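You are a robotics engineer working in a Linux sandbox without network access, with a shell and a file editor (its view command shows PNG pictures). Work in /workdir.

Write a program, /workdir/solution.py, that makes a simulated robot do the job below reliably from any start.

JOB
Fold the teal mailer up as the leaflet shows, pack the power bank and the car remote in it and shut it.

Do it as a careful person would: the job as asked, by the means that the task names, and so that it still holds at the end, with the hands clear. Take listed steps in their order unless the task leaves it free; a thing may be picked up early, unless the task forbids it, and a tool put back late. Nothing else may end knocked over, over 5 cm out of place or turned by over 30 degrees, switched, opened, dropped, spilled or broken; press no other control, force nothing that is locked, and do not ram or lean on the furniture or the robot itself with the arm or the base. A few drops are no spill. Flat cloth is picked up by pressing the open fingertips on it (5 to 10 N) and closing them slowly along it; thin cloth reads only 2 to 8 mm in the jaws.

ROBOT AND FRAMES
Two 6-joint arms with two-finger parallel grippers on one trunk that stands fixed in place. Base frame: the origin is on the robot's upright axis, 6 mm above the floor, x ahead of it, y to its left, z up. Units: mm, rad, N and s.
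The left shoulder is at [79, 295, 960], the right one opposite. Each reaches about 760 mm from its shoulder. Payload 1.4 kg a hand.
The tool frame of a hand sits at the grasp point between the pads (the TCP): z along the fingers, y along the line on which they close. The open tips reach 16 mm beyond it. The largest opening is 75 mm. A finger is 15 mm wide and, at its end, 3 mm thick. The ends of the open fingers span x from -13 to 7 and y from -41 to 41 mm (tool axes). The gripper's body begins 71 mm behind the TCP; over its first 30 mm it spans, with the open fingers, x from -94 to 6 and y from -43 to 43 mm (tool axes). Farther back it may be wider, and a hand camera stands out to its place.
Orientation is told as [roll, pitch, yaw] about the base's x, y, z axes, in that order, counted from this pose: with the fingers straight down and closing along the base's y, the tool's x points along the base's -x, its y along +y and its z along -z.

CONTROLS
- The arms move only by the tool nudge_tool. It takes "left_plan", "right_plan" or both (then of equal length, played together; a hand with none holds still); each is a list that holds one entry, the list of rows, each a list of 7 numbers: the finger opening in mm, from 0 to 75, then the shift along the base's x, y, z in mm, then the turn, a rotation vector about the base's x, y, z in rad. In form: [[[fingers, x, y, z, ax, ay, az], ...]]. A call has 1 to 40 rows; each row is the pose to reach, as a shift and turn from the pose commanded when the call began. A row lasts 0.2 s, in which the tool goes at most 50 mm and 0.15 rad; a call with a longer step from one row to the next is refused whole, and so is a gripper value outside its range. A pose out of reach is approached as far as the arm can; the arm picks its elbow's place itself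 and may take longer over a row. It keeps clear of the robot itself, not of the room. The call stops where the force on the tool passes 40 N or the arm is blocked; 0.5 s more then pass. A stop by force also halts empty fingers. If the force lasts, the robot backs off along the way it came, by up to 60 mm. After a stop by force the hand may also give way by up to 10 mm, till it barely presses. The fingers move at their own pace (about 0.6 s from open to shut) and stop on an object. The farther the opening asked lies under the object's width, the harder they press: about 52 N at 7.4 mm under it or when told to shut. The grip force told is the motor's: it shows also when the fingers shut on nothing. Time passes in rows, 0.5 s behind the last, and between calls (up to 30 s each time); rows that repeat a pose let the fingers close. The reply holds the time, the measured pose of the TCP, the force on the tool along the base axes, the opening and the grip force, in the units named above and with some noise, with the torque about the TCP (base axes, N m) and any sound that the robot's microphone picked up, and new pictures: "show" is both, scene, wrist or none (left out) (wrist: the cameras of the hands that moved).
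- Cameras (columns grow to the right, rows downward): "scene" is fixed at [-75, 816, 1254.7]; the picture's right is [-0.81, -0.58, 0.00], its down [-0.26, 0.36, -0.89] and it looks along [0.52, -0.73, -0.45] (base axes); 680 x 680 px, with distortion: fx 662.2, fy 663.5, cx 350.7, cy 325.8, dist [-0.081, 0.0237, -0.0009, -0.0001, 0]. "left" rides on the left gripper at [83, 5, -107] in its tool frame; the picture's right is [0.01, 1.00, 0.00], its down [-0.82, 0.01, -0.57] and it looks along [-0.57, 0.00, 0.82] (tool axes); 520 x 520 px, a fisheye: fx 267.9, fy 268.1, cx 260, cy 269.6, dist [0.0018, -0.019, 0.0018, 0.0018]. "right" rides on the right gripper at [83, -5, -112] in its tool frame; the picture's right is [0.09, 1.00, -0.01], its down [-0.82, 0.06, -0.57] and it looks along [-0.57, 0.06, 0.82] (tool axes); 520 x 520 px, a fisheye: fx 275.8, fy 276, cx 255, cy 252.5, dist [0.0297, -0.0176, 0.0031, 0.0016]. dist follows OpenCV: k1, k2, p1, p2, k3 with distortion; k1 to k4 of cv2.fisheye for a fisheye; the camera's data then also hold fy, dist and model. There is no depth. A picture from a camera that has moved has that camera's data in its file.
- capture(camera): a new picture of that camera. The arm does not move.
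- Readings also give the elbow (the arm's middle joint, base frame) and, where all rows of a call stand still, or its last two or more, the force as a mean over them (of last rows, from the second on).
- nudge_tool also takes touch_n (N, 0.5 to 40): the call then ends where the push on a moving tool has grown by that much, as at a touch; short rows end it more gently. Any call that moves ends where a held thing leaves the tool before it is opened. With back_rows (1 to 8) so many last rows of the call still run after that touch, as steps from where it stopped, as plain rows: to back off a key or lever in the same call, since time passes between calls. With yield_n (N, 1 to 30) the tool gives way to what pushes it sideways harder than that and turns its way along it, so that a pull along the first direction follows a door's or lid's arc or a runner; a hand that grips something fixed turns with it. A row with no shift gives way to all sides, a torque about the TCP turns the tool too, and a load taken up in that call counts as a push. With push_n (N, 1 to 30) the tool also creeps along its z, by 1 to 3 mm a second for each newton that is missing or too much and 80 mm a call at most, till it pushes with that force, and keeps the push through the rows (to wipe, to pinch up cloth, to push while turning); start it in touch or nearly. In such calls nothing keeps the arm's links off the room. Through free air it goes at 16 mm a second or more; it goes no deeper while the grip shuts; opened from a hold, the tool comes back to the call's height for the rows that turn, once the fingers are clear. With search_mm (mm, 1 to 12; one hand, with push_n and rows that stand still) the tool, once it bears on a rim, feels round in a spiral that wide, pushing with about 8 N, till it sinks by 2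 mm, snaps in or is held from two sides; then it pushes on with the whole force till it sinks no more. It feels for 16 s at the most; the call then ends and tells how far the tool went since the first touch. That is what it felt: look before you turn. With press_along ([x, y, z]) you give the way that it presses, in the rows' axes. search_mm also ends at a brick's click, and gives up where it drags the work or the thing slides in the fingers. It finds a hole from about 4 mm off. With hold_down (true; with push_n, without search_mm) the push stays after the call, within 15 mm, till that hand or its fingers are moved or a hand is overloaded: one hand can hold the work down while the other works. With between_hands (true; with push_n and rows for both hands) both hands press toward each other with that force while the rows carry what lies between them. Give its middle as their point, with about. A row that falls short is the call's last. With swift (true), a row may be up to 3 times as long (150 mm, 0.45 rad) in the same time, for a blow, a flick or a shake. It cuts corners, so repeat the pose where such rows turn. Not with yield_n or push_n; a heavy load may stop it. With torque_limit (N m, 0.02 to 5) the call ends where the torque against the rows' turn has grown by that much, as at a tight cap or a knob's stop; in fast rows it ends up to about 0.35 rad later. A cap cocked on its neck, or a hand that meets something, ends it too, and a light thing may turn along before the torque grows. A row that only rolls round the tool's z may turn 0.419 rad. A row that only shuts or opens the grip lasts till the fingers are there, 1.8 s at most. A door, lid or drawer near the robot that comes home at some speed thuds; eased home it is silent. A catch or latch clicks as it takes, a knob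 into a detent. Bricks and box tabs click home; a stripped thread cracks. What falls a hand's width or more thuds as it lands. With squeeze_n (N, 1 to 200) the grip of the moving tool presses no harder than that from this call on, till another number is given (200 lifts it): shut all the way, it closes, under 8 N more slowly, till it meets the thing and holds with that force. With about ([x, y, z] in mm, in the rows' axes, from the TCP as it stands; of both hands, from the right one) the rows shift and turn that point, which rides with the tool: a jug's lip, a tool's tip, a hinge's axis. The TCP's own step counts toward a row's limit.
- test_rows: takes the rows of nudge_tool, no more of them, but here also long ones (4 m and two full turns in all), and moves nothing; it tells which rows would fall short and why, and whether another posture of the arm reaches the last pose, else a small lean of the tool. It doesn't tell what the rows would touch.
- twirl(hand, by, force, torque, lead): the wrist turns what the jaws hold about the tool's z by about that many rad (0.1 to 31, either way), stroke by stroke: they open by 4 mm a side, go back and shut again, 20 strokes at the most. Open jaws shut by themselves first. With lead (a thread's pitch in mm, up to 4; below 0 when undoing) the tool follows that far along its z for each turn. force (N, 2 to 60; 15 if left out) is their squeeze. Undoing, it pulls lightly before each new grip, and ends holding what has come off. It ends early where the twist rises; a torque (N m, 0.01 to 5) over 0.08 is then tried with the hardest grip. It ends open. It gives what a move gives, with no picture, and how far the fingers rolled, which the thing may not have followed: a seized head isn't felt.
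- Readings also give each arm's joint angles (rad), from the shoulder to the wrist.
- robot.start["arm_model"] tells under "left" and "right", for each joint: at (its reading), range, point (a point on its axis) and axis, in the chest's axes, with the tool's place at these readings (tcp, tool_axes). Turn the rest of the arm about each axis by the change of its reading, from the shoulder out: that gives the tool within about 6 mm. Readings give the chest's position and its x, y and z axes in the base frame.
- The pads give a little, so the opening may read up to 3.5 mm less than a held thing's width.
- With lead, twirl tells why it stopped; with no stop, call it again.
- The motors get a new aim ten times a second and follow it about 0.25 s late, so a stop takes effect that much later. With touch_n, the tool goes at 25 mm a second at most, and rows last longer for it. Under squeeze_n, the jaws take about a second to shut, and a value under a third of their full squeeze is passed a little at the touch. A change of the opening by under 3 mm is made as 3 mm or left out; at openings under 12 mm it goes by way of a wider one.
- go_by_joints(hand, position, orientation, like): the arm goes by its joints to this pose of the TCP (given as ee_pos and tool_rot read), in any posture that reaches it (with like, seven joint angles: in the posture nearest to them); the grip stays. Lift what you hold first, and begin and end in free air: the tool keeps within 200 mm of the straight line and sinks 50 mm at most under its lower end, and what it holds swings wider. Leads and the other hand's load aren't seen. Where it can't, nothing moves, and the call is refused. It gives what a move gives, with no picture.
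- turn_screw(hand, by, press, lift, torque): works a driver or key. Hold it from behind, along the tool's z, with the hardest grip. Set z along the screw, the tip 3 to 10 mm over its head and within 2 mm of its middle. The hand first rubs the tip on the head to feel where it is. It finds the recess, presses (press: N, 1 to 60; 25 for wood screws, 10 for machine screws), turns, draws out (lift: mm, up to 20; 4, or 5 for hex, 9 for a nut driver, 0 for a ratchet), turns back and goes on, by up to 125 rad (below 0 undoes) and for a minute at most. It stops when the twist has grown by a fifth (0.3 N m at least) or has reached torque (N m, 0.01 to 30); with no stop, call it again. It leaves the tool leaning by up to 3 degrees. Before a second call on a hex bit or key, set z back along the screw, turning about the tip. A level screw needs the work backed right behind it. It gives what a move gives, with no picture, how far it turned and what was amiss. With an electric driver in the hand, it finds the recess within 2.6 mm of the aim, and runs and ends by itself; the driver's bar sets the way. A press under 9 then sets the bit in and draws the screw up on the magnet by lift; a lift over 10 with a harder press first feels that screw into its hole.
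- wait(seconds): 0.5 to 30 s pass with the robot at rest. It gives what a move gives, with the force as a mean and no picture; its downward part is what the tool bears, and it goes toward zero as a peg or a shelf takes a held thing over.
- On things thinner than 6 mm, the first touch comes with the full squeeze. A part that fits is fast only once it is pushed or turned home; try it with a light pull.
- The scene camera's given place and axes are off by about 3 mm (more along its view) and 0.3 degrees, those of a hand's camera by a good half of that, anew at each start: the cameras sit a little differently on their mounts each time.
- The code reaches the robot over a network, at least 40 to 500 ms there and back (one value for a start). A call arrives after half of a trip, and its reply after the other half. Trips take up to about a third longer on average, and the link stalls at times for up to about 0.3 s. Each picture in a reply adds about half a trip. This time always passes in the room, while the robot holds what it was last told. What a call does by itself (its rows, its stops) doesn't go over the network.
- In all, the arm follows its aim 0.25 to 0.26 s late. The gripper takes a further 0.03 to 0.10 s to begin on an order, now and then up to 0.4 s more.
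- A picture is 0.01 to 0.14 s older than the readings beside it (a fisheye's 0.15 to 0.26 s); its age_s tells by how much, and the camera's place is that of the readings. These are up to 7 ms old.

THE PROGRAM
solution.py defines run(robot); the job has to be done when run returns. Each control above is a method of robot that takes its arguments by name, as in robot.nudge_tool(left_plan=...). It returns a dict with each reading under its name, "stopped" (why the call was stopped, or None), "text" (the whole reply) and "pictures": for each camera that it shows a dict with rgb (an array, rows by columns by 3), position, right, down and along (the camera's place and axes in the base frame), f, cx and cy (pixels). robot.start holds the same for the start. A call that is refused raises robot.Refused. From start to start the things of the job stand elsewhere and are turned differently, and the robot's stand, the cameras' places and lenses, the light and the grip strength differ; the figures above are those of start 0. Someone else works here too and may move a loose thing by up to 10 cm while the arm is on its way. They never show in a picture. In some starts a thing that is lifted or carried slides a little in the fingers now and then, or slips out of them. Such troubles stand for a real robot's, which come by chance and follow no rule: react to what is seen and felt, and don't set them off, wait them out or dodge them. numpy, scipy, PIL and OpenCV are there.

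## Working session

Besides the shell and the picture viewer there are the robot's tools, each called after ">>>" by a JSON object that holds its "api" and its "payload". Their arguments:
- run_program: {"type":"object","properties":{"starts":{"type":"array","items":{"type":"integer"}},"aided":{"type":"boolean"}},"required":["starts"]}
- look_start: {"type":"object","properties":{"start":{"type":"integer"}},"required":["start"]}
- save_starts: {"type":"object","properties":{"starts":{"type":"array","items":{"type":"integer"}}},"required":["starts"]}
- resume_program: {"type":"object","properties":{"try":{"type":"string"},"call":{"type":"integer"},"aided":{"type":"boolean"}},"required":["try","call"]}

Start 0 reads:
time: 0.0
left_ee_pos: [333.1, 214.3, 986.7]
left_tool_rot: [0.0, -0.007, -0.002]
left_force: [-0.2, 0.5, -0.3]
left_torque: [-0.01, 0.0, 0.0]
left_opening: 75.1
left_grip_force: 0.0
left_joint angles: [0.265, 0.209, 0.0, 1.566, 1.36, 1.573, 0.264]
left_elbow: [132.1, 279.7, 1218.0]
right_ee_pos: [270.7, -444.9, 972.6]
right_tool_rot: [-0.009, 0.0, -0.004]
right_force: [0.6, -0.4, 0.0]
right_torque: [-0.02, -0.01, 0.01]
right_opening: 75.1
right_grip_force: 0.1
right_joint angles: [-0.513, 0.077, 0.0, 1.775, 1.285, 1.578, -0.51]
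right_elbow: [95.2, -320.0, 1223.1]
chest position: [-0.1, 0.1, 960.1]
chest axes: [[1.0, 0.0002, 0.0], [-0.0002, 1.0, 0.0], [0.0, 0.0, 1.0]]
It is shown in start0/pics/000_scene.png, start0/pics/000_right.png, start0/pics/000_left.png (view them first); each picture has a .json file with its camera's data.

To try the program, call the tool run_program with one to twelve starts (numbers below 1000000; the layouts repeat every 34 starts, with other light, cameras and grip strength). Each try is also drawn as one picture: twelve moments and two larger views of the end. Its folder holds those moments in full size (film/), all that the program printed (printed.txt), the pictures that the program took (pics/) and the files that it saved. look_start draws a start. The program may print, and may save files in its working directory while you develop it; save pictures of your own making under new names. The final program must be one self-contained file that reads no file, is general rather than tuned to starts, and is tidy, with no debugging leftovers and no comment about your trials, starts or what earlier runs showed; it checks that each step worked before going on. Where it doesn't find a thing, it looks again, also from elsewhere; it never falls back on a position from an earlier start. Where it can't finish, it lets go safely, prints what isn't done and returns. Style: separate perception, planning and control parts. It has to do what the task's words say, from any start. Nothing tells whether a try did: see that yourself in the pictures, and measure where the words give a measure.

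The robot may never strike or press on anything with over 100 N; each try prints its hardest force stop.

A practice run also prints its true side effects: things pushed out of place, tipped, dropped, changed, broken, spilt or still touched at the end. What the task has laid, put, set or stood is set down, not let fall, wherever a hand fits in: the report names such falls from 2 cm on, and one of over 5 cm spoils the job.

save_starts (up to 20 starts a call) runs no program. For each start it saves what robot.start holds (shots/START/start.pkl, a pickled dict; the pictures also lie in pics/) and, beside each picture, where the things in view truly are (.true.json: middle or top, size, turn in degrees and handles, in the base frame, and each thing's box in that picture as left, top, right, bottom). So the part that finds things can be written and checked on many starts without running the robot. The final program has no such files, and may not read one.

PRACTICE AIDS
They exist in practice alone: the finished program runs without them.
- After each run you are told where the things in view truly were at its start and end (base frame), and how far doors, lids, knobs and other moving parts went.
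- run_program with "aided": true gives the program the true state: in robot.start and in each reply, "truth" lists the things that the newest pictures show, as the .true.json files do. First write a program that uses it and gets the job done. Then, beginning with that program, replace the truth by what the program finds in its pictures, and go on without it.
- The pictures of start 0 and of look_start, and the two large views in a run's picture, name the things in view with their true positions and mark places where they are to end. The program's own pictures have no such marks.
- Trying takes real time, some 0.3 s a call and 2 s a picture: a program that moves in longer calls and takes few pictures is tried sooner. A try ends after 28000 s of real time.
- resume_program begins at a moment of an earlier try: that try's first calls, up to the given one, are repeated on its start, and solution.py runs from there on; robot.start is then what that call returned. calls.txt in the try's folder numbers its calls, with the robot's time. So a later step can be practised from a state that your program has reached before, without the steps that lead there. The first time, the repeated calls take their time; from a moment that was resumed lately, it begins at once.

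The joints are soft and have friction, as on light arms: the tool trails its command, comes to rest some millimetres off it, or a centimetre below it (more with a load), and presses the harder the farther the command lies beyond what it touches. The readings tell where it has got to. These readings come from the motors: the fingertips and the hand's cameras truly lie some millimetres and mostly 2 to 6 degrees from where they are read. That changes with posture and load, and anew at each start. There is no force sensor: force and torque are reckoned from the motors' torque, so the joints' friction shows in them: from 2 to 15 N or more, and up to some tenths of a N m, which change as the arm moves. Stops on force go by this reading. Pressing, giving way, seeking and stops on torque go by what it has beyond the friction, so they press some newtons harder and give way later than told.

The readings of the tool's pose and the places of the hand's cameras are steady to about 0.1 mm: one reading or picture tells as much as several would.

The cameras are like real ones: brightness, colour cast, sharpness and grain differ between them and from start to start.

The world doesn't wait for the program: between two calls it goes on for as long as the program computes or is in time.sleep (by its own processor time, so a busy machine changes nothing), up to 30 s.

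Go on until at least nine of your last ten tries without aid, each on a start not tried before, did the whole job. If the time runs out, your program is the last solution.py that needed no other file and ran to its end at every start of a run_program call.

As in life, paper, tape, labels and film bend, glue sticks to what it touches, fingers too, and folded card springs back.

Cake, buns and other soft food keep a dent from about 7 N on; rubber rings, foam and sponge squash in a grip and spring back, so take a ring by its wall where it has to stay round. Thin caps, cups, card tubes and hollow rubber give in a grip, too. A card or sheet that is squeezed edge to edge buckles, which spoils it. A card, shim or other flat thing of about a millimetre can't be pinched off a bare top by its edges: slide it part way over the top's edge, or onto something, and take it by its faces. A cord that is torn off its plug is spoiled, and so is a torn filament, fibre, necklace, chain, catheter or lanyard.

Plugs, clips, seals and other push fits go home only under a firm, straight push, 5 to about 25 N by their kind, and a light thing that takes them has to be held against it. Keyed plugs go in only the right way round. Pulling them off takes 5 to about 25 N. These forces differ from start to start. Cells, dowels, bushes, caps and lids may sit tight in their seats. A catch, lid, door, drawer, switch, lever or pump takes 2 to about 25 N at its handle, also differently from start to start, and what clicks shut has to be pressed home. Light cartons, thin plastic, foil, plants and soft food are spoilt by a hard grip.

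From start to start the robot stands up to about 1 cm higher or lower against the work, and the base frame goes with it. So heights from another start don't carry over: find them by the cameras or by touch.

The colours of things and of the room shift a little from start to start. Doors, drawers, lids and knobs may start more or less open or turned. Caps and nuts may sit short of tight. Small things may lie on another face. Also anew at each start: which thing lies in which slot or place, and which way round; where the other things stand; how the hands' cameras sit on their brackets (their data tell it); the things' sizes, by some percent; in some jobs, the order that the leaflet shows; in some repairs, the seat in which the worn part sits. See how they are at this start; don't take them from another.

```bash
cd /workdir; ls -laR . | head -50; cat start0/pics/*.json; nproc; free -g
```

```text
.:
total 16
drwxr-xr-x  4 agent agent 4096 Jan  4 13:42 .
drwxr-xr-x 22 root  root  4096 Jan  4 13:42 ..
drwxr-xr-x  2 agent agent 4096 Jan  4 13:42 pics
drwxr-xr-x  3 agent agent 4096 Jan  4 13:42 start0

./pics:
total 8
drwxr-xr-x 2 agent agent 4096 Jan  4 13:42 .
drwxr-xr-x 4 agent agent 4096 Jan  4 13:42 ..

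./start0:
total 12
drwxr-xr-x 3 agent agent 4096 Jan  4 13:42 .
drwxr-xr-x 4 agent agent 4096 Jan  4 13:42 ..
drwxr-xr-x 2 agent agent 4096 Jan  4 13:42 pics

./start0/pics:
total 1308
drwxr-xr-x 2 agent agent   4096 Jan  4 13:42 .
drwxr-xr-x 3 agent agent   4096 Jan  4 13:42 ..
-rw-r--r-- 1 agent agent    267 Jan  1  1970 000_left.json
-rw-r--r-- 1 agent agent 321385 Jan  1  1970 000_left.png
-rw-r--r-- 1 agent agent    271 Jan  1  1970 000_right.json
-rw-r--r-- 1 agent agent 383594 Jan  1  1970 000_right.png
-rw-r--r-- 1 agent agent    275 Jan  1  1970 000_scene.json
-rw-r--r-- 1 agent agent 608201 Jan  1  1970 000_scene.png
{"position": [249.4, 219.9, 1092.5], "right": [-0.0054, 1.0, -0.0026], "down": [0.8199, 0.006, 0.5724], "along": [0.5724, 0.001, -0.8199], "f": 267.9, "cx": 260.0, "cy": 269.6, "fy": 268.1, "dist": [0.0018, -0.019, 0.0018, 0.0018], "model": "fisheye", "age_s": 0.246}{"position": [186.6, -448.7, 1083.5], "right": [-0.0828, 0.9965, 0.0027], "down": [0.8182, 0.0665, 0.571], "along": [0.5689, 0.0496, -0.821], "f": 275.8, "cx": 255.0, "cy": 252.5, "fy": 276.0, "dist": [0.0297, -0.0176, 0.0031, 0.0016], "model": "fisheye", "age_s": 0.234}{"position": [-75.0, 816.0, 1254.7], "right": [-0.8124, -0.583, 0.0], "down": [-0.2605, 0.3629, -0.8947], "along": [0.5216, -0.7269, -0.4467], "f": 662.2, "cx": 350.7, "cy": 325.8, "fy": 663.5, "dist": [-0.081, 0.0237, -0.0009, -0.0001, 0], "model": "radial", "age_s": 0.037}2
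               total        used        free      shared  buff/cache   available
Mem:               3           0           3           0           0           3
Swap:              0           0           0
```

View /workdir/start0/pics/000_scene.png

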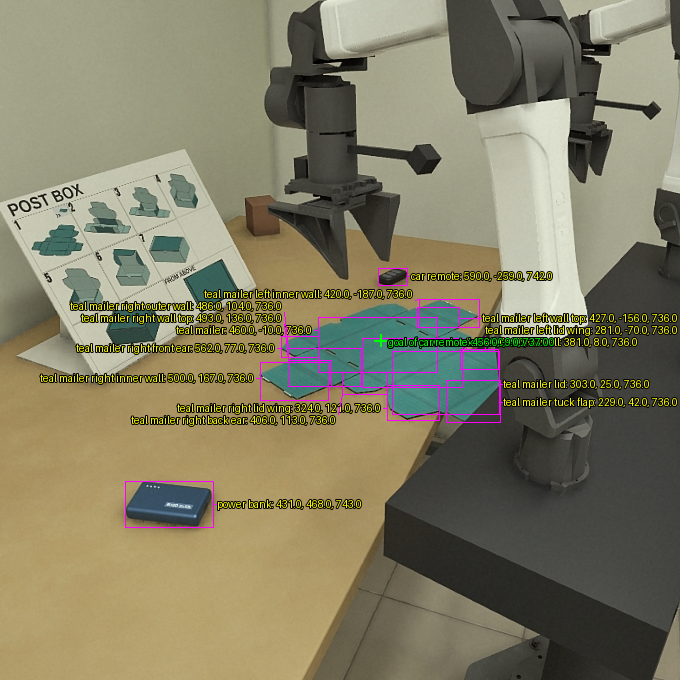

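View /workdir/start0/pics/000_right.png

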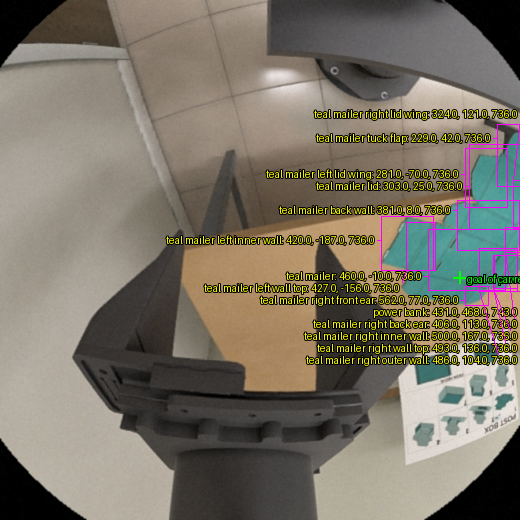

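View /workdir/start0/pics/000_left.png

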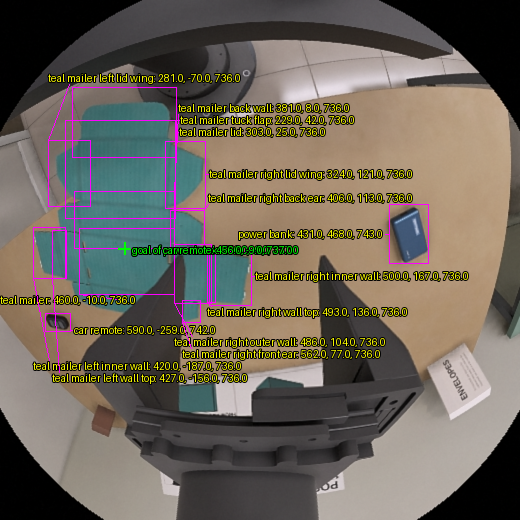

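>>> {"api": "save_starts", "payload": {"starts": [0,1,2,3,4,5,6,7,8,9,10,11,12,13,14,15,16,17,18,19]}}

```text
shots/0: start.pkl, pics/000_scene.true.json, pics/000_right.true.json, pics/000_left.true.json
shots/1: start.pkl, pics/000_scene.true.json, pics/000_right.true.json, pics/000_left.true.json
shots/2: start.pkl, pics/000_scene.true.json, pics/000_right.true.json, pics/000_left.true.json
shots/3: start.pkl, pics/000_scene.true.json, pics/000_right.true.json, pics/000_left.true.json
shots/4: start.pkl, pics/000_scene.true.json, pics/000_right.true.json, pics/000_left.true.json
shots/5: start.pkl, pics/000_scene.true.json, pics/000_right.true.json, pics/000_left.true.json
shots/6: start.pkl, pics/000_scene.true.json, pics/000_right.true.json, pics/000_left.true.json
shots/7: start.pkl, pics/000_scene.true.json, pics/000_right.true.json, pics/000_left.true.json
shots/8: start.pkl, pics/000_scene.true.json, pics/000_right.true.json, pics/000_left.true.json
shots/9: start.pkl, pics/000_scene.true.json, pics/000_right.true.json, pics/000_left.true.json
shots/10: start.pkl, pics/000_scene.true.json, pics/000_right.true.json, pics/000_left.true.json
shots/11: start.pkl, pics/000_scene.true.json, pics/000_right.true.json, pics/000_left.true.json
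shots/12: start.pkl, pics/000_scene.true.json, pics/000_right.true.json, pics/000_left.true.json
shots/13: start.pkl, pics/000_scene.true.json, pics/000_right.true.json, pics/000_left.true.json
shots/14: start.pkl, pics/000_scene.true.json, pics/000_right.true.json, pics/000_left.true.json
shots/15: start.pkl, pics/000_scene.true.json, pics/000_right.true.json, pics/000_left.true.json
shots/16: start.pkl, pics/000_scene.true.json, pics/000_right.true.json, pics/000_left.true.json
shots/17: start.pkl, pics/000_scene.true.json, pics/000_right.true.json, pics/000_left.true.json
shots/18: start.pkl, pics/000_scene.true.json, pics/000_right.true.json, pics/000_left.true.json
shots/19: start.pkl, pics/000_scene.true.json, pics/000_right.true.json, pics/000_left.true.json
```

>>> {"api": "save_starts", "payload": {"starts": [20,21,22,23,24,25,26,27,28,29,30,31,32,33]}}

```text
shots/20: start.pkl, pics/000_scene.true.json, pics/000_right.true.json, pics/000_left.true.json
shots/21: start.pkl, pics/000_scene.true.json, pics/000_right.true.json, pics/000_left.true.json
shots/22: start.pkl, pics/000_scene.true.json, pics/000_right.true.json, pics/000_left.true.json
shots/23: start.pkl, pics/000_scene.true.json, pics/000_right.true.json, pics/000_left.true.json
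shots/24: start.pkl, pics/000_scene.true.json, pics/000_right.true.json, pics/000_left.true.json
shots/25: start.pkl, pics/000_scene.true.json, pics/000_right.true.json, pics/000_left.true.json
shots/26: start.pkl, pics/000_scene.true.json, pics/000_right.true.json, pics/000_left.true.json
shots/27: start.pkl, pics/000_scene.true.json, pics/000_right.true.json, pics/000_left.true.json
shots/28: start.pkl, pics/000_scene.true.json, pics/000_right.true.json, pics/000_left.true.json
shots/29: start.pkl, pics/000_scene.true.json, pics/000_right.true.json, pics/000_left.true.json
shots/30: start.pkl, pics/000_scene.true.json, pics/000_right.true.json, pics/000_left.true.json
shots/31: start.pkl, pics/000_scene.true.json, pics/000_right.true.json, pics/000_left.true.json
shots/32: start.pkl, pics/000_scene.true.json, pics/000_right.true.json, pics/000_left.true.json
shots/33: start.pkl, pics/000_scene.true.json, pics/000_right.true.json, pics/000_left.true.json
```

```bash
cd /workdir; ls shots/0 shots/0/pics; cat shots/0/pics/000_scene.true.json; echo; cat shots/0/pics/000_left.true.json; echo; python3 -c "
import pickle
d=pickle.load(open('shots/0/start.pkl','rb'))
for k,v in d.items():
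    if k=='pictures':
        for c,p in v.items(): print(c,{a:(b if a!='rgb' else b.shape) for a,b in p.items()})
    else: print(k,v)
"
```

```text
shots/0:
pics
start.pkl

shots/0/pics:
000_left.json
000_left.png
000_left.true.json
000_right.json
000_right.png
000_right.true.json
000_scene.json
000_scene.png
000_scene.true.json
{"time_s": 0.0, "things": [{"name": "teal mailer", "centre": [460.0, -10.0, 736.0], "size": [176.0, 105.0, 3.0], "yaw": 77.0, "tilt": 0, "foot_top_z": [734.0, 737.0], "box": [318, 317, 437, 372]}, {"name": "power bank", "centre": [431.0, 468.0, 743.0], "size": [87.0, 51.0, 17.0], "yaw": -153.0, "tilt": 0, "foot_top_z": [734.0, 752.0], "box": [125, 481, 213, 527]}, {"name": "teal mailer inside", "top": [456.0, -9.0, 737.0], "size": [132.0, 78.0], "yaw": 77.0}, {"name": "car remote", "centre": [590.0, -259.0, 742.0], "size": [67.0, 33.0, 16.0], "yaw": 85.0, "tilt": 0, "foot_top_z": [734.0, 750.0], "box": [378, 268, 407, 285]}, {"name": "teal mailer right lid wing", "centre": [324.0, 121.0, 736.0], "handles": [[318.0, 143.0, 736.0]], "moves": "turns", "axis": [0.98, -0.22, 0.0], "pivot": [321.0, 100.0, 736.0], "now": 0.0, "shut_open": [90.0, 0.0], "box": [387, 385, 439, 420]}, {"name": "teal mailer right back ear", "centre": [406.0, 113.0, 736.0], "handles": [[414.0, 129.0, 736.0]], "moves": "turns", "axis": [0.98, -0.22, 0.0], "pivot": [399.0, 91.0, 736.0], "now": 0.0, "shut_open": [90.0, 0.0], "box": [342, 372, 387, 394]}, {"name": "teal mailer right inner wall", "centre": [500.0, 167.0, 736.0], "handles": [[505.0, 187.0, 736.0]], "moves": "turns", "axis": [0.98, -0.22, 0.0], "pivot": [494.0, 139.0, 736.0], "now": 0.0, "shut_open": [90.0, 0.0], "box": [260, 362, 328, 400]}, {"name": "teal mailer right wall top", "centre": [493.0, 136.0, 736.0],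 "moves": "turns", "axis": [0.98, -0.22, 0.0], "pivot": [493.0, 132.0, 736.0], "now": 0.0, "shut_open": [90.0, 0.0], "box": [288, 360, 331, 386]}, {"name": "teal mailer right outer wall", "centre": [486.0, 104.0, 736.0], "moves": "turns", "axis": [0.98, -0.22, 0.0], "pivot": [480.0, 76.0, 736.0], "now": -0.0, "shut_open": [90.0, 0.0], "box": [288, 348, 361, 386]}, {"name": "teal mailer lid", "centre": [303.0, 25.0, 736.0], "moves": "turns", "axis": [0.22, 0.98, 0.0], "pivot": [353.0, 14.0, 736.0], "now": -0.0, "shut_open": [90.0, 0.0], "box": [392, 351, 499, 414]}, {"name": "teal mailer tuck flap", "centre": [229.0, 42.0, 736.0], "handles": [[211.0, 46.0, 736.0]], "moves": "turns", "axis": [0.22, 0.98, 0.0], "pivot": [253.0, 36.0, 736.0], "now": -0.0, "shut_open": [90.0, 0.0], "box": [446, 380, 500, 422]}, {"name": "teal mailer back wall", "centre": [381.0, 8.0, 736.0], "moves": "turns", "axis": [0.22, 0.98, 0.0], "pivot": [409.0, 1.0, 736.0], "now": -0.0, "shut_open": [90.0, 0.0], "box": [362, 338, 462, 387]}, {"name": "teal mailer right front ear", "centre": [562.0, 77.0, 736.0], "handles": [[562.0, 95.0, 736.0]], "moves": "turns", "axis": [0.98, -0.22, 0.0], "pivot": [559.0, 54.0, 736.0], "now": -0.0, "shut_open": [90.0, 0.0], "box": [281, 336, 318, 357]}, {"name": "teal mailer left inner wall", "centre": [420.0, -187.0, 736.0], "handles": [[416.0, -208.0, 736.0]], "moves": "turns", "axis": [-0.98, 0.22, 0.0], "pivot": [427.0, -160.0, 736.0], "now": 0.0, "shut_open": [90.0, 0.0], "box": [419, 299, 479, 327]}, {"name": "teal mailer left lid wing", "centre": [281.0, -70.0, 736.0], "handles": [[266.0, -87.0, 736.0]], "moves": "turns", "axis": [-0.98, 0.22, 0.0], "pivot": [287.0, -50.0, 736.0], "now": 0.0, "shut_open": [90.0, 0.0], "box": [460, 349, 498, 369]}, {"name": "teal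 mailer left wall top", "centre": [427.0, -156.0, 736.0], "moves": "turns", "axis": [-0.98, 0.22, 0.0], "pivot": [428.0, -153.0, 736.0], "now": 0.0, "shut_open": [90.0, 0.0], "box": [417, 307, 459, 327]}]}
{"time_s": 0.0, "things": [{"name": "teal mailer", "centre": [460.0, -10.0, 736.0], "size": [176.0, 105.0, 3.0], "yaw": 77.0, "tilt": 0, "foot_top_z": [734.0, 737.0], "box": [79, 228, 174, 294]}, {"name": "power bank", "centre": [431.0, 468.0, 743.0], "size": [87.0, 51.0, 17.0], "yaw": -153.0, "tilt": 0, "foot_top_z": [734.0, 752.0], "box": [389, 204, 428, 263]}, {"name": "teal mailer inside", "top": [456.0, -9.0, 737.0], "size": [132.0, 78.0], "yaw": 77.0}, {"name": "car remote", "centre": [590.0, -259.0, 742.0], "size": [67.0, 33.0, 16.0], "yaw": 85.0, "tilt": 0, "foot_top_z": [734.0, 750.0], "box": [45, 313, 70, 331]}, {"name": "teal mailer right lid wing", "centre": [324.0, 121.0, 736.0], "handles": [[318.0, 143.0, 736.0]], "moves": "turns", "axis": [0.98, -0.22, 0.0], "pivot": [321.0, 100.0, 736.0], "now": 0.0, "shut_open": [90.0, 0.0], "box": [165, 141, 205, 208]}, {"name": "teal mailer right back ear", "centre": [406.0, 113.0, 736.0], "handles": [[414.0, 129.0, 736.0]], "moves": "turns", "axis": [0.98, -0.22, 0.0], "pivot": [399.0, 91.0, 736.0], "now": 0.0, "shut_open": [90.0, 0.0], "box": [170, 210, 204, 247]}, {"name": "teal mailer right inner wall", "centre": [500.0, 167.0, 736.0], "handles": [[505.0, 187.0, 736.0]], "moves": "turns", "axis": [0.98, -0.22, 0.0], "pivot": [494.0, 139.0, 736.0], "now": 0.0, "shut_open": [90.0, 0.0], "box": [209, 251, 251, 305]}, {"name": "teal mailer right wall top", "centre": [493.0, 136.0, 736.0], "moves": "turns", "axis": [0.98, -0.22, 0.0], "pivot": [493.0, 132.0, 736.0], "now": 0.0, "shut_open": [90.0, 0.0], "box": [207, 250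, 215, 302]}, {"name": "teal mailer right outer wall", "centre": [486.0, 104.0, 736.0], "moves": "turns", "axis": [0.98, -0.22, 0.0], "pivot": [480.0, 76.0, 736.0], "now": -0.0, "shut_open": [90.0, 0.0], "box": [174, 244, 211, 303]}, {"name": "teal mailer lid", "centre": [303.0, 25.0, 736.0], "moves": "turns", "axis": [0.22, 0.98, 0.0], "pivot": [353.0, 14.0, 736.0], "now": -0.0, "shut_open": [90.0, 0.0], "box": [65, 120, 175, 218]}, {"name": "teal mailer tuck flap", "centre": [229.0, 42.0, 736.0], "handles": [[211.0, 46.0, 736.0]], "moves": "turns", "axis": [0.22, 0.98, 0.0], "pivot": [253.0, 36.0, 736.0], "now": -0.0, "shut_open": [90.0, 0.0], "box": [72, 87, 176, 157]}, {"name": "teal mailer back wall", "centre": [381.0, 8.0, 736.0], "moves": "turns", "axis": [0.22, 0.98, 0.0], "pivot": [409.0, 1.0, 736.0], "now": -0.0, "shut_open": [90.0, 0.0], "box": [74, 191, 174, 248]}, {"name": "teal mailer right front ear", "centre": [562.0, 77.0, 736.0], "handles": [[562.0, 95.0, 736.0]], "moves": "turns", "axis": [0.98, -0.22, 0.0], "pivot": [559.0, 54.0, 736.0], "now": -0.0, "shut_open": [90.0, 0.0], "box": [182, 300, 200, 322]}, {"name": "teal mailer left inner wall", "centre": [420.0, -187.0, 736.0], "handles": [[416.0, -208.0, 736.0]], "moves": "turns", "axis": [-0.98, 0.22, 0.0], "pivot": [427.0, -160.0, 736.0], "now": 0.0, "shut_open": [90.0, 0.0], "box": [33, 227, 65, 278]}, {"name": "teal mailer left lid wing", "centre": [281.0, -70.0, 736.0], "handles": [[266.0, -87.0, 736.0]], "moves": "turns", "axis": [-0.98, 0.22, 0.0], "pivot": [287.0, -50.0, 736.0], "now": 0.0, "shut_open": [90.0, 0.0], "box": [48, 140, 90, 206]}, {"name": "teal mailer left wall top", "centre": [427.0, -156.0, 736.0], "moves": "turns", "axis": [-0.98, 0.22, 0.0], "pivot": [428.0, -153.0, 736.0],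 "now": 0.0, "shut_open": [90.0, 0.0], "box": [52, 230, 66, 278]}]}
stopped None
text time: 0.0
left_ee_pos: [333.1, 214.3, 986.7]
left_tool_rot: [0.0, -0.007, -0.002]
left_force: [-0.2, 0.5, -0.3]
left_torque: [-0.01, 0.0, 0.0]
left_opening: 75.1
left_grip_force: 0.0
left_joint angles: [0.265, 0.209, 0.0, 1.566, 1.36, 1.573, 0.264]
left_elbow: [132.1, 279.7, 1218.0]
right_ee_pos: [270.7, -444.9, 972.6]
right_tool_rot: [-0.009, 0.0, -0.004]
right_force: [0.6, -0.4, 0.0]
right_torque: [-0.02, -0.01, 0.01]
right_opening: 75.1
right_grip_force: 0.1
right_joint angles: [-0.513, 0.077, 0.0, 1.775, 1.285, 1.578, -0.51]
right_elbow: [95.2, -320.0, 1223.1]
chest position: [-0.1, 0.1, 960.1]
chest axes: [[1.0, 0.0002, 0.0], [-0.0002, 1.0, 0.0], [0.0, 0.0, 1.0]]
time 0.0
left_ee_pos [333.1, 214.3, 986.7]
left_tool_rot [0.0, -0.007, -0.002]
left_force [-0.2, 0.5, -0.3]
left_torque [-0.01, 0.0, 0.0]
left_opening 75.1
left_grip_force 0.0
left_joint angles [0.265, 0.209, 0.0, 1.566, 1.36, 1.573, 0.264]
left_elbow [132.1, 279.7, 1218.0]
right_ee_pos [270.7, -444.9, 972.6]
right_tool_rot [-0.009, 0.0, -0.004]
right_force [0.6, -0.4, 0.0]
right_torque [-0.02, -0.01, 0.01]
right_opening 75.1
right_grip_force 0.1
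right_joint angles [-0.513, 0.077, 0.0, 1.775, 1.285, 1.578, -0.51]
right_elbow [95.2, -320.0, 1223.1]
chest position [-0.1, 0.1, 960.1]
chest axes [[1.0, 0.0002, 0.0], [-0.0002, 1.0, 0.0], [0.0, 0.0, 1.0]]
scene {'position': array([ -75. ,  816. , 1254.7]), 'right': array([-0.8124, -0.583 ,  0.    ]), 'down': array([-0.2605,  0.3629, -0.8947]), 'along': array([ 0.5216, -0.7269, -0.4467]), 'f': 662.2, 'cx': 350.7, 'cy': 325.8, 'fy': 663.5, 'dist': array([-0.081 ,  0.0237, -0.0009, -0.0001,  0.    ]), 'model': 'radial', 'age_s': 0.037, 'rgb': (680, 680, 3)}
right {'position': array([ 186.6, -448.7, 1083.5]), 'right': array([-0.0828,  0.9965,  0.0027]), 'down': array([0.8182, 0.0665, 0.571 ]), 'along': array([ 0.5689,  0.0496, -0.821 ]), 'f': 275.8, 'cx': 255.0, 'cy': 252.5, 'fy': 276.0, 'dist': array([ 0.0297, -0.0176,  0.0031,  0.0016]), 'model': 'fisheye', 'age_s': 0.234, 'rgb': (520, 520, 3)}
left {'position': array([ 249.4,  219.9, 1092.5]), 'right': array([-0.0054,  1.    , -0.0026]), 'down': array([0.8199, 0.006 , 0.5724]), 'along': array([ 0.5724,  0.001 , -0.8199]), 'f': 267.9, 'cx': 260.0, 'cy': 269.6, 'fy': 268.1, 'dist': array([ 0.0018, -0.019 ,  0.0018,  0.0018]), 'model': 'fisheye', 'age_s': 0.246, 'rgb': (520, 520, 3)}
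arm_model {'left': {'at': [0.26529, 0.20926, 0.0, 1.56556, 1.35996, 1.57307, 0.26302], 'range': [[-2.58309, 3.01942], [-1.53589, 2.05949], [0.0, 0.0], [0.03491, 3.05433], [-1.53589, 1.53589], [0.03491, 3.10669], [-2.05949, 2.05949]], 'point': [[60.0, 300.0, -40.9], [79.3, 294.7, 0.0], [79.3, 294.7, 0.0], [132.2, 280.4, 258.2], [375.5, 214.3, 267.3], [414.1, 203.8, 193.6], [376.2, 214.2, 158.0]], 'axis': [[0.0, 0.0, -1.0], [0.2621, 0.965, 0.0], [0.0, 0.0, 0.0], [0.2621, 0.965, 0.0], [0.2621, 0.965, 0.0], [0.965, -0.2621, 0.0067], [-0.0071, -0.0004, 1.0]], 'slides': [False, False, False, False, False, False, False], 'tcp': [333.2, 214.3, 26.7], 'tool_axes': [[-1.0, 0.0022, -0.0071], [0.0022, 1.0, 0.0005], [0.0071, 0.0004, -1.0]]}, 'right': {'at': [-0.51365, 0.07645, 0.0, 1.77552, 1.28543, 1.5783, -0.51033], 'range': [[-2.58309, 3.01942], [-1.53589, 2.05949], [0.0, 0.0], [0.03491, 3.05433], [-1.53589, 1.53589], [0.03491, 3.10669], [-2.05949, 2.05949]], 'point': [[60.0, -300.0, -40.9], [77.4, -309.8, 0.0], [77.4, -309.8, 0.0], [95.0, -319.7, 263.2], [314.5, -443.6, 252.9], [349.2, -463.1, 179.0], [314.7, -444.0, 143.6]], 'axis': [[0.0, 0.0, 1.0], [0.4914, 0.871, 0.0], [0.0, 0.0, 0.0], [0.4914, 0.871, 0.0], [0.4914, 0.871, 0.0], [-0.8709, 0.4914, -0.0042], [-0.0001, -0.0086, -1.0]], 'slides': [False, False, False, False, False, False, False], 'tcp': [270.7, -445.0, 12.6], 'tool_axes': [[-1.0, 0.0033, 0.0], [0.0033, 1.0, -0.0086], [-0.0001, -0.0086, -1.0]]}}
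```

```bash
cd /workdir; python3 -c "
from PIL import Image
im=Image.open('shots/0/pics/000_scene.png')
im.crop((0,140,280,390)).resize((1400,1250),Image.LANCZOS).save('/tmp/a.png')
W=Image.new('RGB',(680*3,680*2))
for i in range(6):
    W.paste(Image.open(f'shots/{i+1}/pics/000_scene.png'),(680*(i%3),680*(i//3)))
W.save('/tmp/b.png')
"
cat > summ.py <<'E'
import json,glob,pickle
for s in range(34):
    T={}
    for c in ('scene','left','right'):
        for t in json.load(open(f'shots/{s}/pics/000_{c}.true.json'))['things']: T[t['name']]=t
    d=pickle.load(open(f'shots/{s}/start.pkl','rb'))
    o=[]
    for n,t in T.items():
        if 'size' in t and 'centre' in t: o.append(f"{n[:12]} {[int(v) for v in t['centre']]} {[int(v) for v in t['size']]} {int(t['yaw'])}")
    print(s,' | '.join(sorted(o,reverse=True)), d['pictures']['scene']['position'].round())
E
python3 summ.py
```

```text
0 teal mailer [460, -10, 736] [176, 105, 3] 77 | power bank [431, 468, 743] [87, 51, 17] -153 | car remote [590, -259, 742] [67, 33, 16] 85 [ -75.  816. 1255.]
1 teal mailer [518, -56, 743] [176, 105, 3] 158 | power bank [342, -346, 750] [90, 53, 16] -149 | car remote [591, 182, 750] [72, 36, 17] -10 [ 567.  911. 1249.]
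2 teal mailer [487, 46, 742] [176, 105, 3] 160 | power bank [560, 312, 749] [89, 52, 16] -114 | car remote [600, -445, 749] [75, 38, 17] 50 [  45. -850. 1132.]
3 teal mailer [375, -70, 751] [176, 105, 3] -84 | power bank [441, -447, 757] [93, 54, 16] -145 | car remote [339, 217, 757] [68, 34, 15] -136 [ 260.  744. 1195.]
4 teal mailer [397, -94, 741] [176, 105, 3] -35 | power bank [497, -446, 747] [97, 57, 16] -175 | car remote [377, 178, 747] [68, 34, 15] -160 [ 156.  170. 1794.]
5 teal mailer [406, 21, 742] [176, 105, 3] -59 | power bank [459, -326, 748] [89, 52, 16] -155 | car remote [280, 311, 748] [75, 38, 16] 70 [ -42.  821. 1054.]
6 teal mailer [436, 122, 741] [176, 105, 3] -62 | power bank [446, -158, 748] [94, 55, 17] 70 | car remote [319, 436, 747] [76, 38, 16] 101 [ -91.  857. 1166.]
7 teal mailer [289, -32, 747] [176, 105, 3] -98 | power bank [430, 204, 754] [85, 50, 16] 85 | car remote [296, -424, 754] [68, 34, 17] -146 [  58.  698. 1204.]
8 teal mailer [445, -78, 734] [176, 105, 3] 140 | power bank [525, 120, 740] [95, 56, 16] 105 | car remote [231, -407, 740] [73, 36, 15] -144 [ 113. 1270. 1099.]
9 teal mailer [463, 13, 751] [176, 105, 3] -24 | power bank [389, 336, 758] [98, 57, 16] 144 | car remote [431, -344, 757] [76, 38, 15] 91 [-148.  742. 1123.]
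10 teal mailer [449, 126, 743] [176, 105, 3] -61 | power bank [436, 426, 750] [87, 51, 17] -3 | car remote [549, -157, 749] [70, 35, 15] 153 [-231.  650. 1218.]
11 teal mailer [402, 40, 742] [176, 105, 3] 158 | power bank [374, -301, 748] [86, 50, 15] -148 | car remote [405, 512, 749] [76, 38, 17] 1 [-526.  437. 1262.]
12 teal mailer [392, 65, 743] [176, 105, 3] -2 | power bank [265, -281, 750] [85, 50, 17] 162 | car remote [344, 495, 749] [73, 37, 16] -21 [ 310. 1025. 1176.]
13 teal mailer [456, -25, 737] [176, 105, 3] -51 | power bank [532, -329, 744] [88, 52, 16] 23 | car remote [450, 233, 744] [76, 38, 16] -4 [  19. -664. 1276.]
14 teal mailer [444, 14, 745] [176, 105, 3] -102 | power bank [296, -270, 751] [99, 58, 16] -100 | car remote [466, 353, 752] [71, 36, 17] 82 [-419. 1468. 1410.]
15 teal mailer [307, 205, 735] [176, 105, 3] 155 | power bank [358, 375, 742] [96, 56, 16] -124 | car remote [547, -147, 742] [74, 37, 17] -63 [  54.  787. 1192.]
16 teal mailer [490, 34, 748] [176, 105, 3] 46 | power bank [471, -195, 754] [98, 58, 16] 57 | car remote [646, 318, 755] [67, 33, 17] -163 [ 338.  860. 1134.]
17 teal mailer [460, 21, 743] [176, 105, 3] -62 | power bank [403, -304, 751] [96, 56, 17] -73 | car remote [359, 314, 750] [69, 35, 17] 103 [  67.  894. 1052.]
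18 teal mailer [469, 135, 741] [176, 105, 3] -122 | power bank [492, -294, 747] [99, 58, 16] 32 | car remote [536, 402, 748] [68, 34, 17] 82 [-483.  996. 1265.]
19 teal mailer [393, 123, 746] [176, 105, 3] -116 | power bank [560, -249, 753] [96, 56, 17] -36 | car remote [273, 292, 753] [67, 33, 16] -99 [-283. 1009. 1187.]
20 teal mailer [365, 151, 735] [176, 105, 3] -105 | power bank [423, -146, 742] [99, 58, 17] -139 | car remote [358, 444, 742] [77, 38, 17] -146 [ 409. -640. 1235.]
21 teal mailer [461, -30, 748] [176, 105, 3] -82 | power bank [620, 270, 755] [97, 57, 16] -110 | car remote [635, -188, 755] [73, 36, 17] 14 [ 132. 1260. 1135.]
22 teal mailer [383, -29, 732] [176, 105, 3] -91 | power bank [547, -272, 738] [92, 54, 15] 104 | car remote [282, 168, 739] [73, 36, 16] 119 [ 407. -312. 1762.]
23 teal mailer [483, 145, 732] [176, 105, 3] 169 | power bank [454, 348, 739] [87, 51, 17] 74 | car remote [379, -298, 739] [75, 37, 16] -83 [-450. 1042. 1288.]
24 teal mailer [358, -118, 735] [176, 105, 3] 114 | power bank [349, -383, 741] [93, 54, 16] 38 | car remote [441, 245, 742] [77, 39, 17] -68 [-111. -752. 1250.]
25 teal mailer [489, -101, 733] [176, 105, 3] -60 | power bank [421, 354, 740] [89, 52, 16] 137 | car remote [502, -339, 740] [77, 38, 17] 106 [ 251.  899. 1130.]
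26 teal mailer [490, 155, 751] [176, 105, 3] 39 | power bank [665, -206, 758] [94, 55, 17] 52 | car remote [368, 492, 757] [75, 38, 15] 138 [-159.  784. 1126.]
27 teal mailer [452, -17, 734] [176, 105, 3] -91 | power bank [521, 287, 740] [90, 53, 16] -98 | car remote [495, -349, 741] [70, 35, 17] -1 [ 259.  793. 1171.]
28 teal mailer [516, 54, 746] [176, 105, 3] 47 | power bank [457, 319, 752] [88, 52, 15] 37 | car remote [655, -404, 753] [73, 36, 16] 133 [ 538. -357. 1814.]
29 teal mailer [476, 67, 749] [176, 105, 3] 152 | power bank [437, 336, 755] [90, 53, 16] -125 | car remote [357, -288, 756] [77, 39, 17] 155 [ 216.  999. 1081.]
30 teal mailer [313, 40, 737] [176, 105, 3] -96 | power bank [409, -264, 743] [95, 56, 16] -106 | car remote [449, 328, 743] [69, 34, 15] -91 [ -98.  852. 1248.]
31 teal mailer [395, 73, 750] [176, 105, 3] -41 | power bank [298, 537, 757] [89, 52, 16] 26 | car remote [407, -184, 757] [73, 37, 16] 139 [ 324. 1114. 1198.]
32 teal mailer [319, -45, 746] [176, 105, 3] -87 | power bank [333, -458, 753] [97, 57, 16] 61 | car remote [396, 190, 753] [72, 36, 16] -18 [ 560.  753. 1146.]
33 teal mailer [483, 67, 740] [176, 105, 3] -147 | power bank [441, 305, 746] [87, 51, 16] 73 | car remote [449, -358, 747] [73, 36, 16] -71 [ 620.  872. 1202.]
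```

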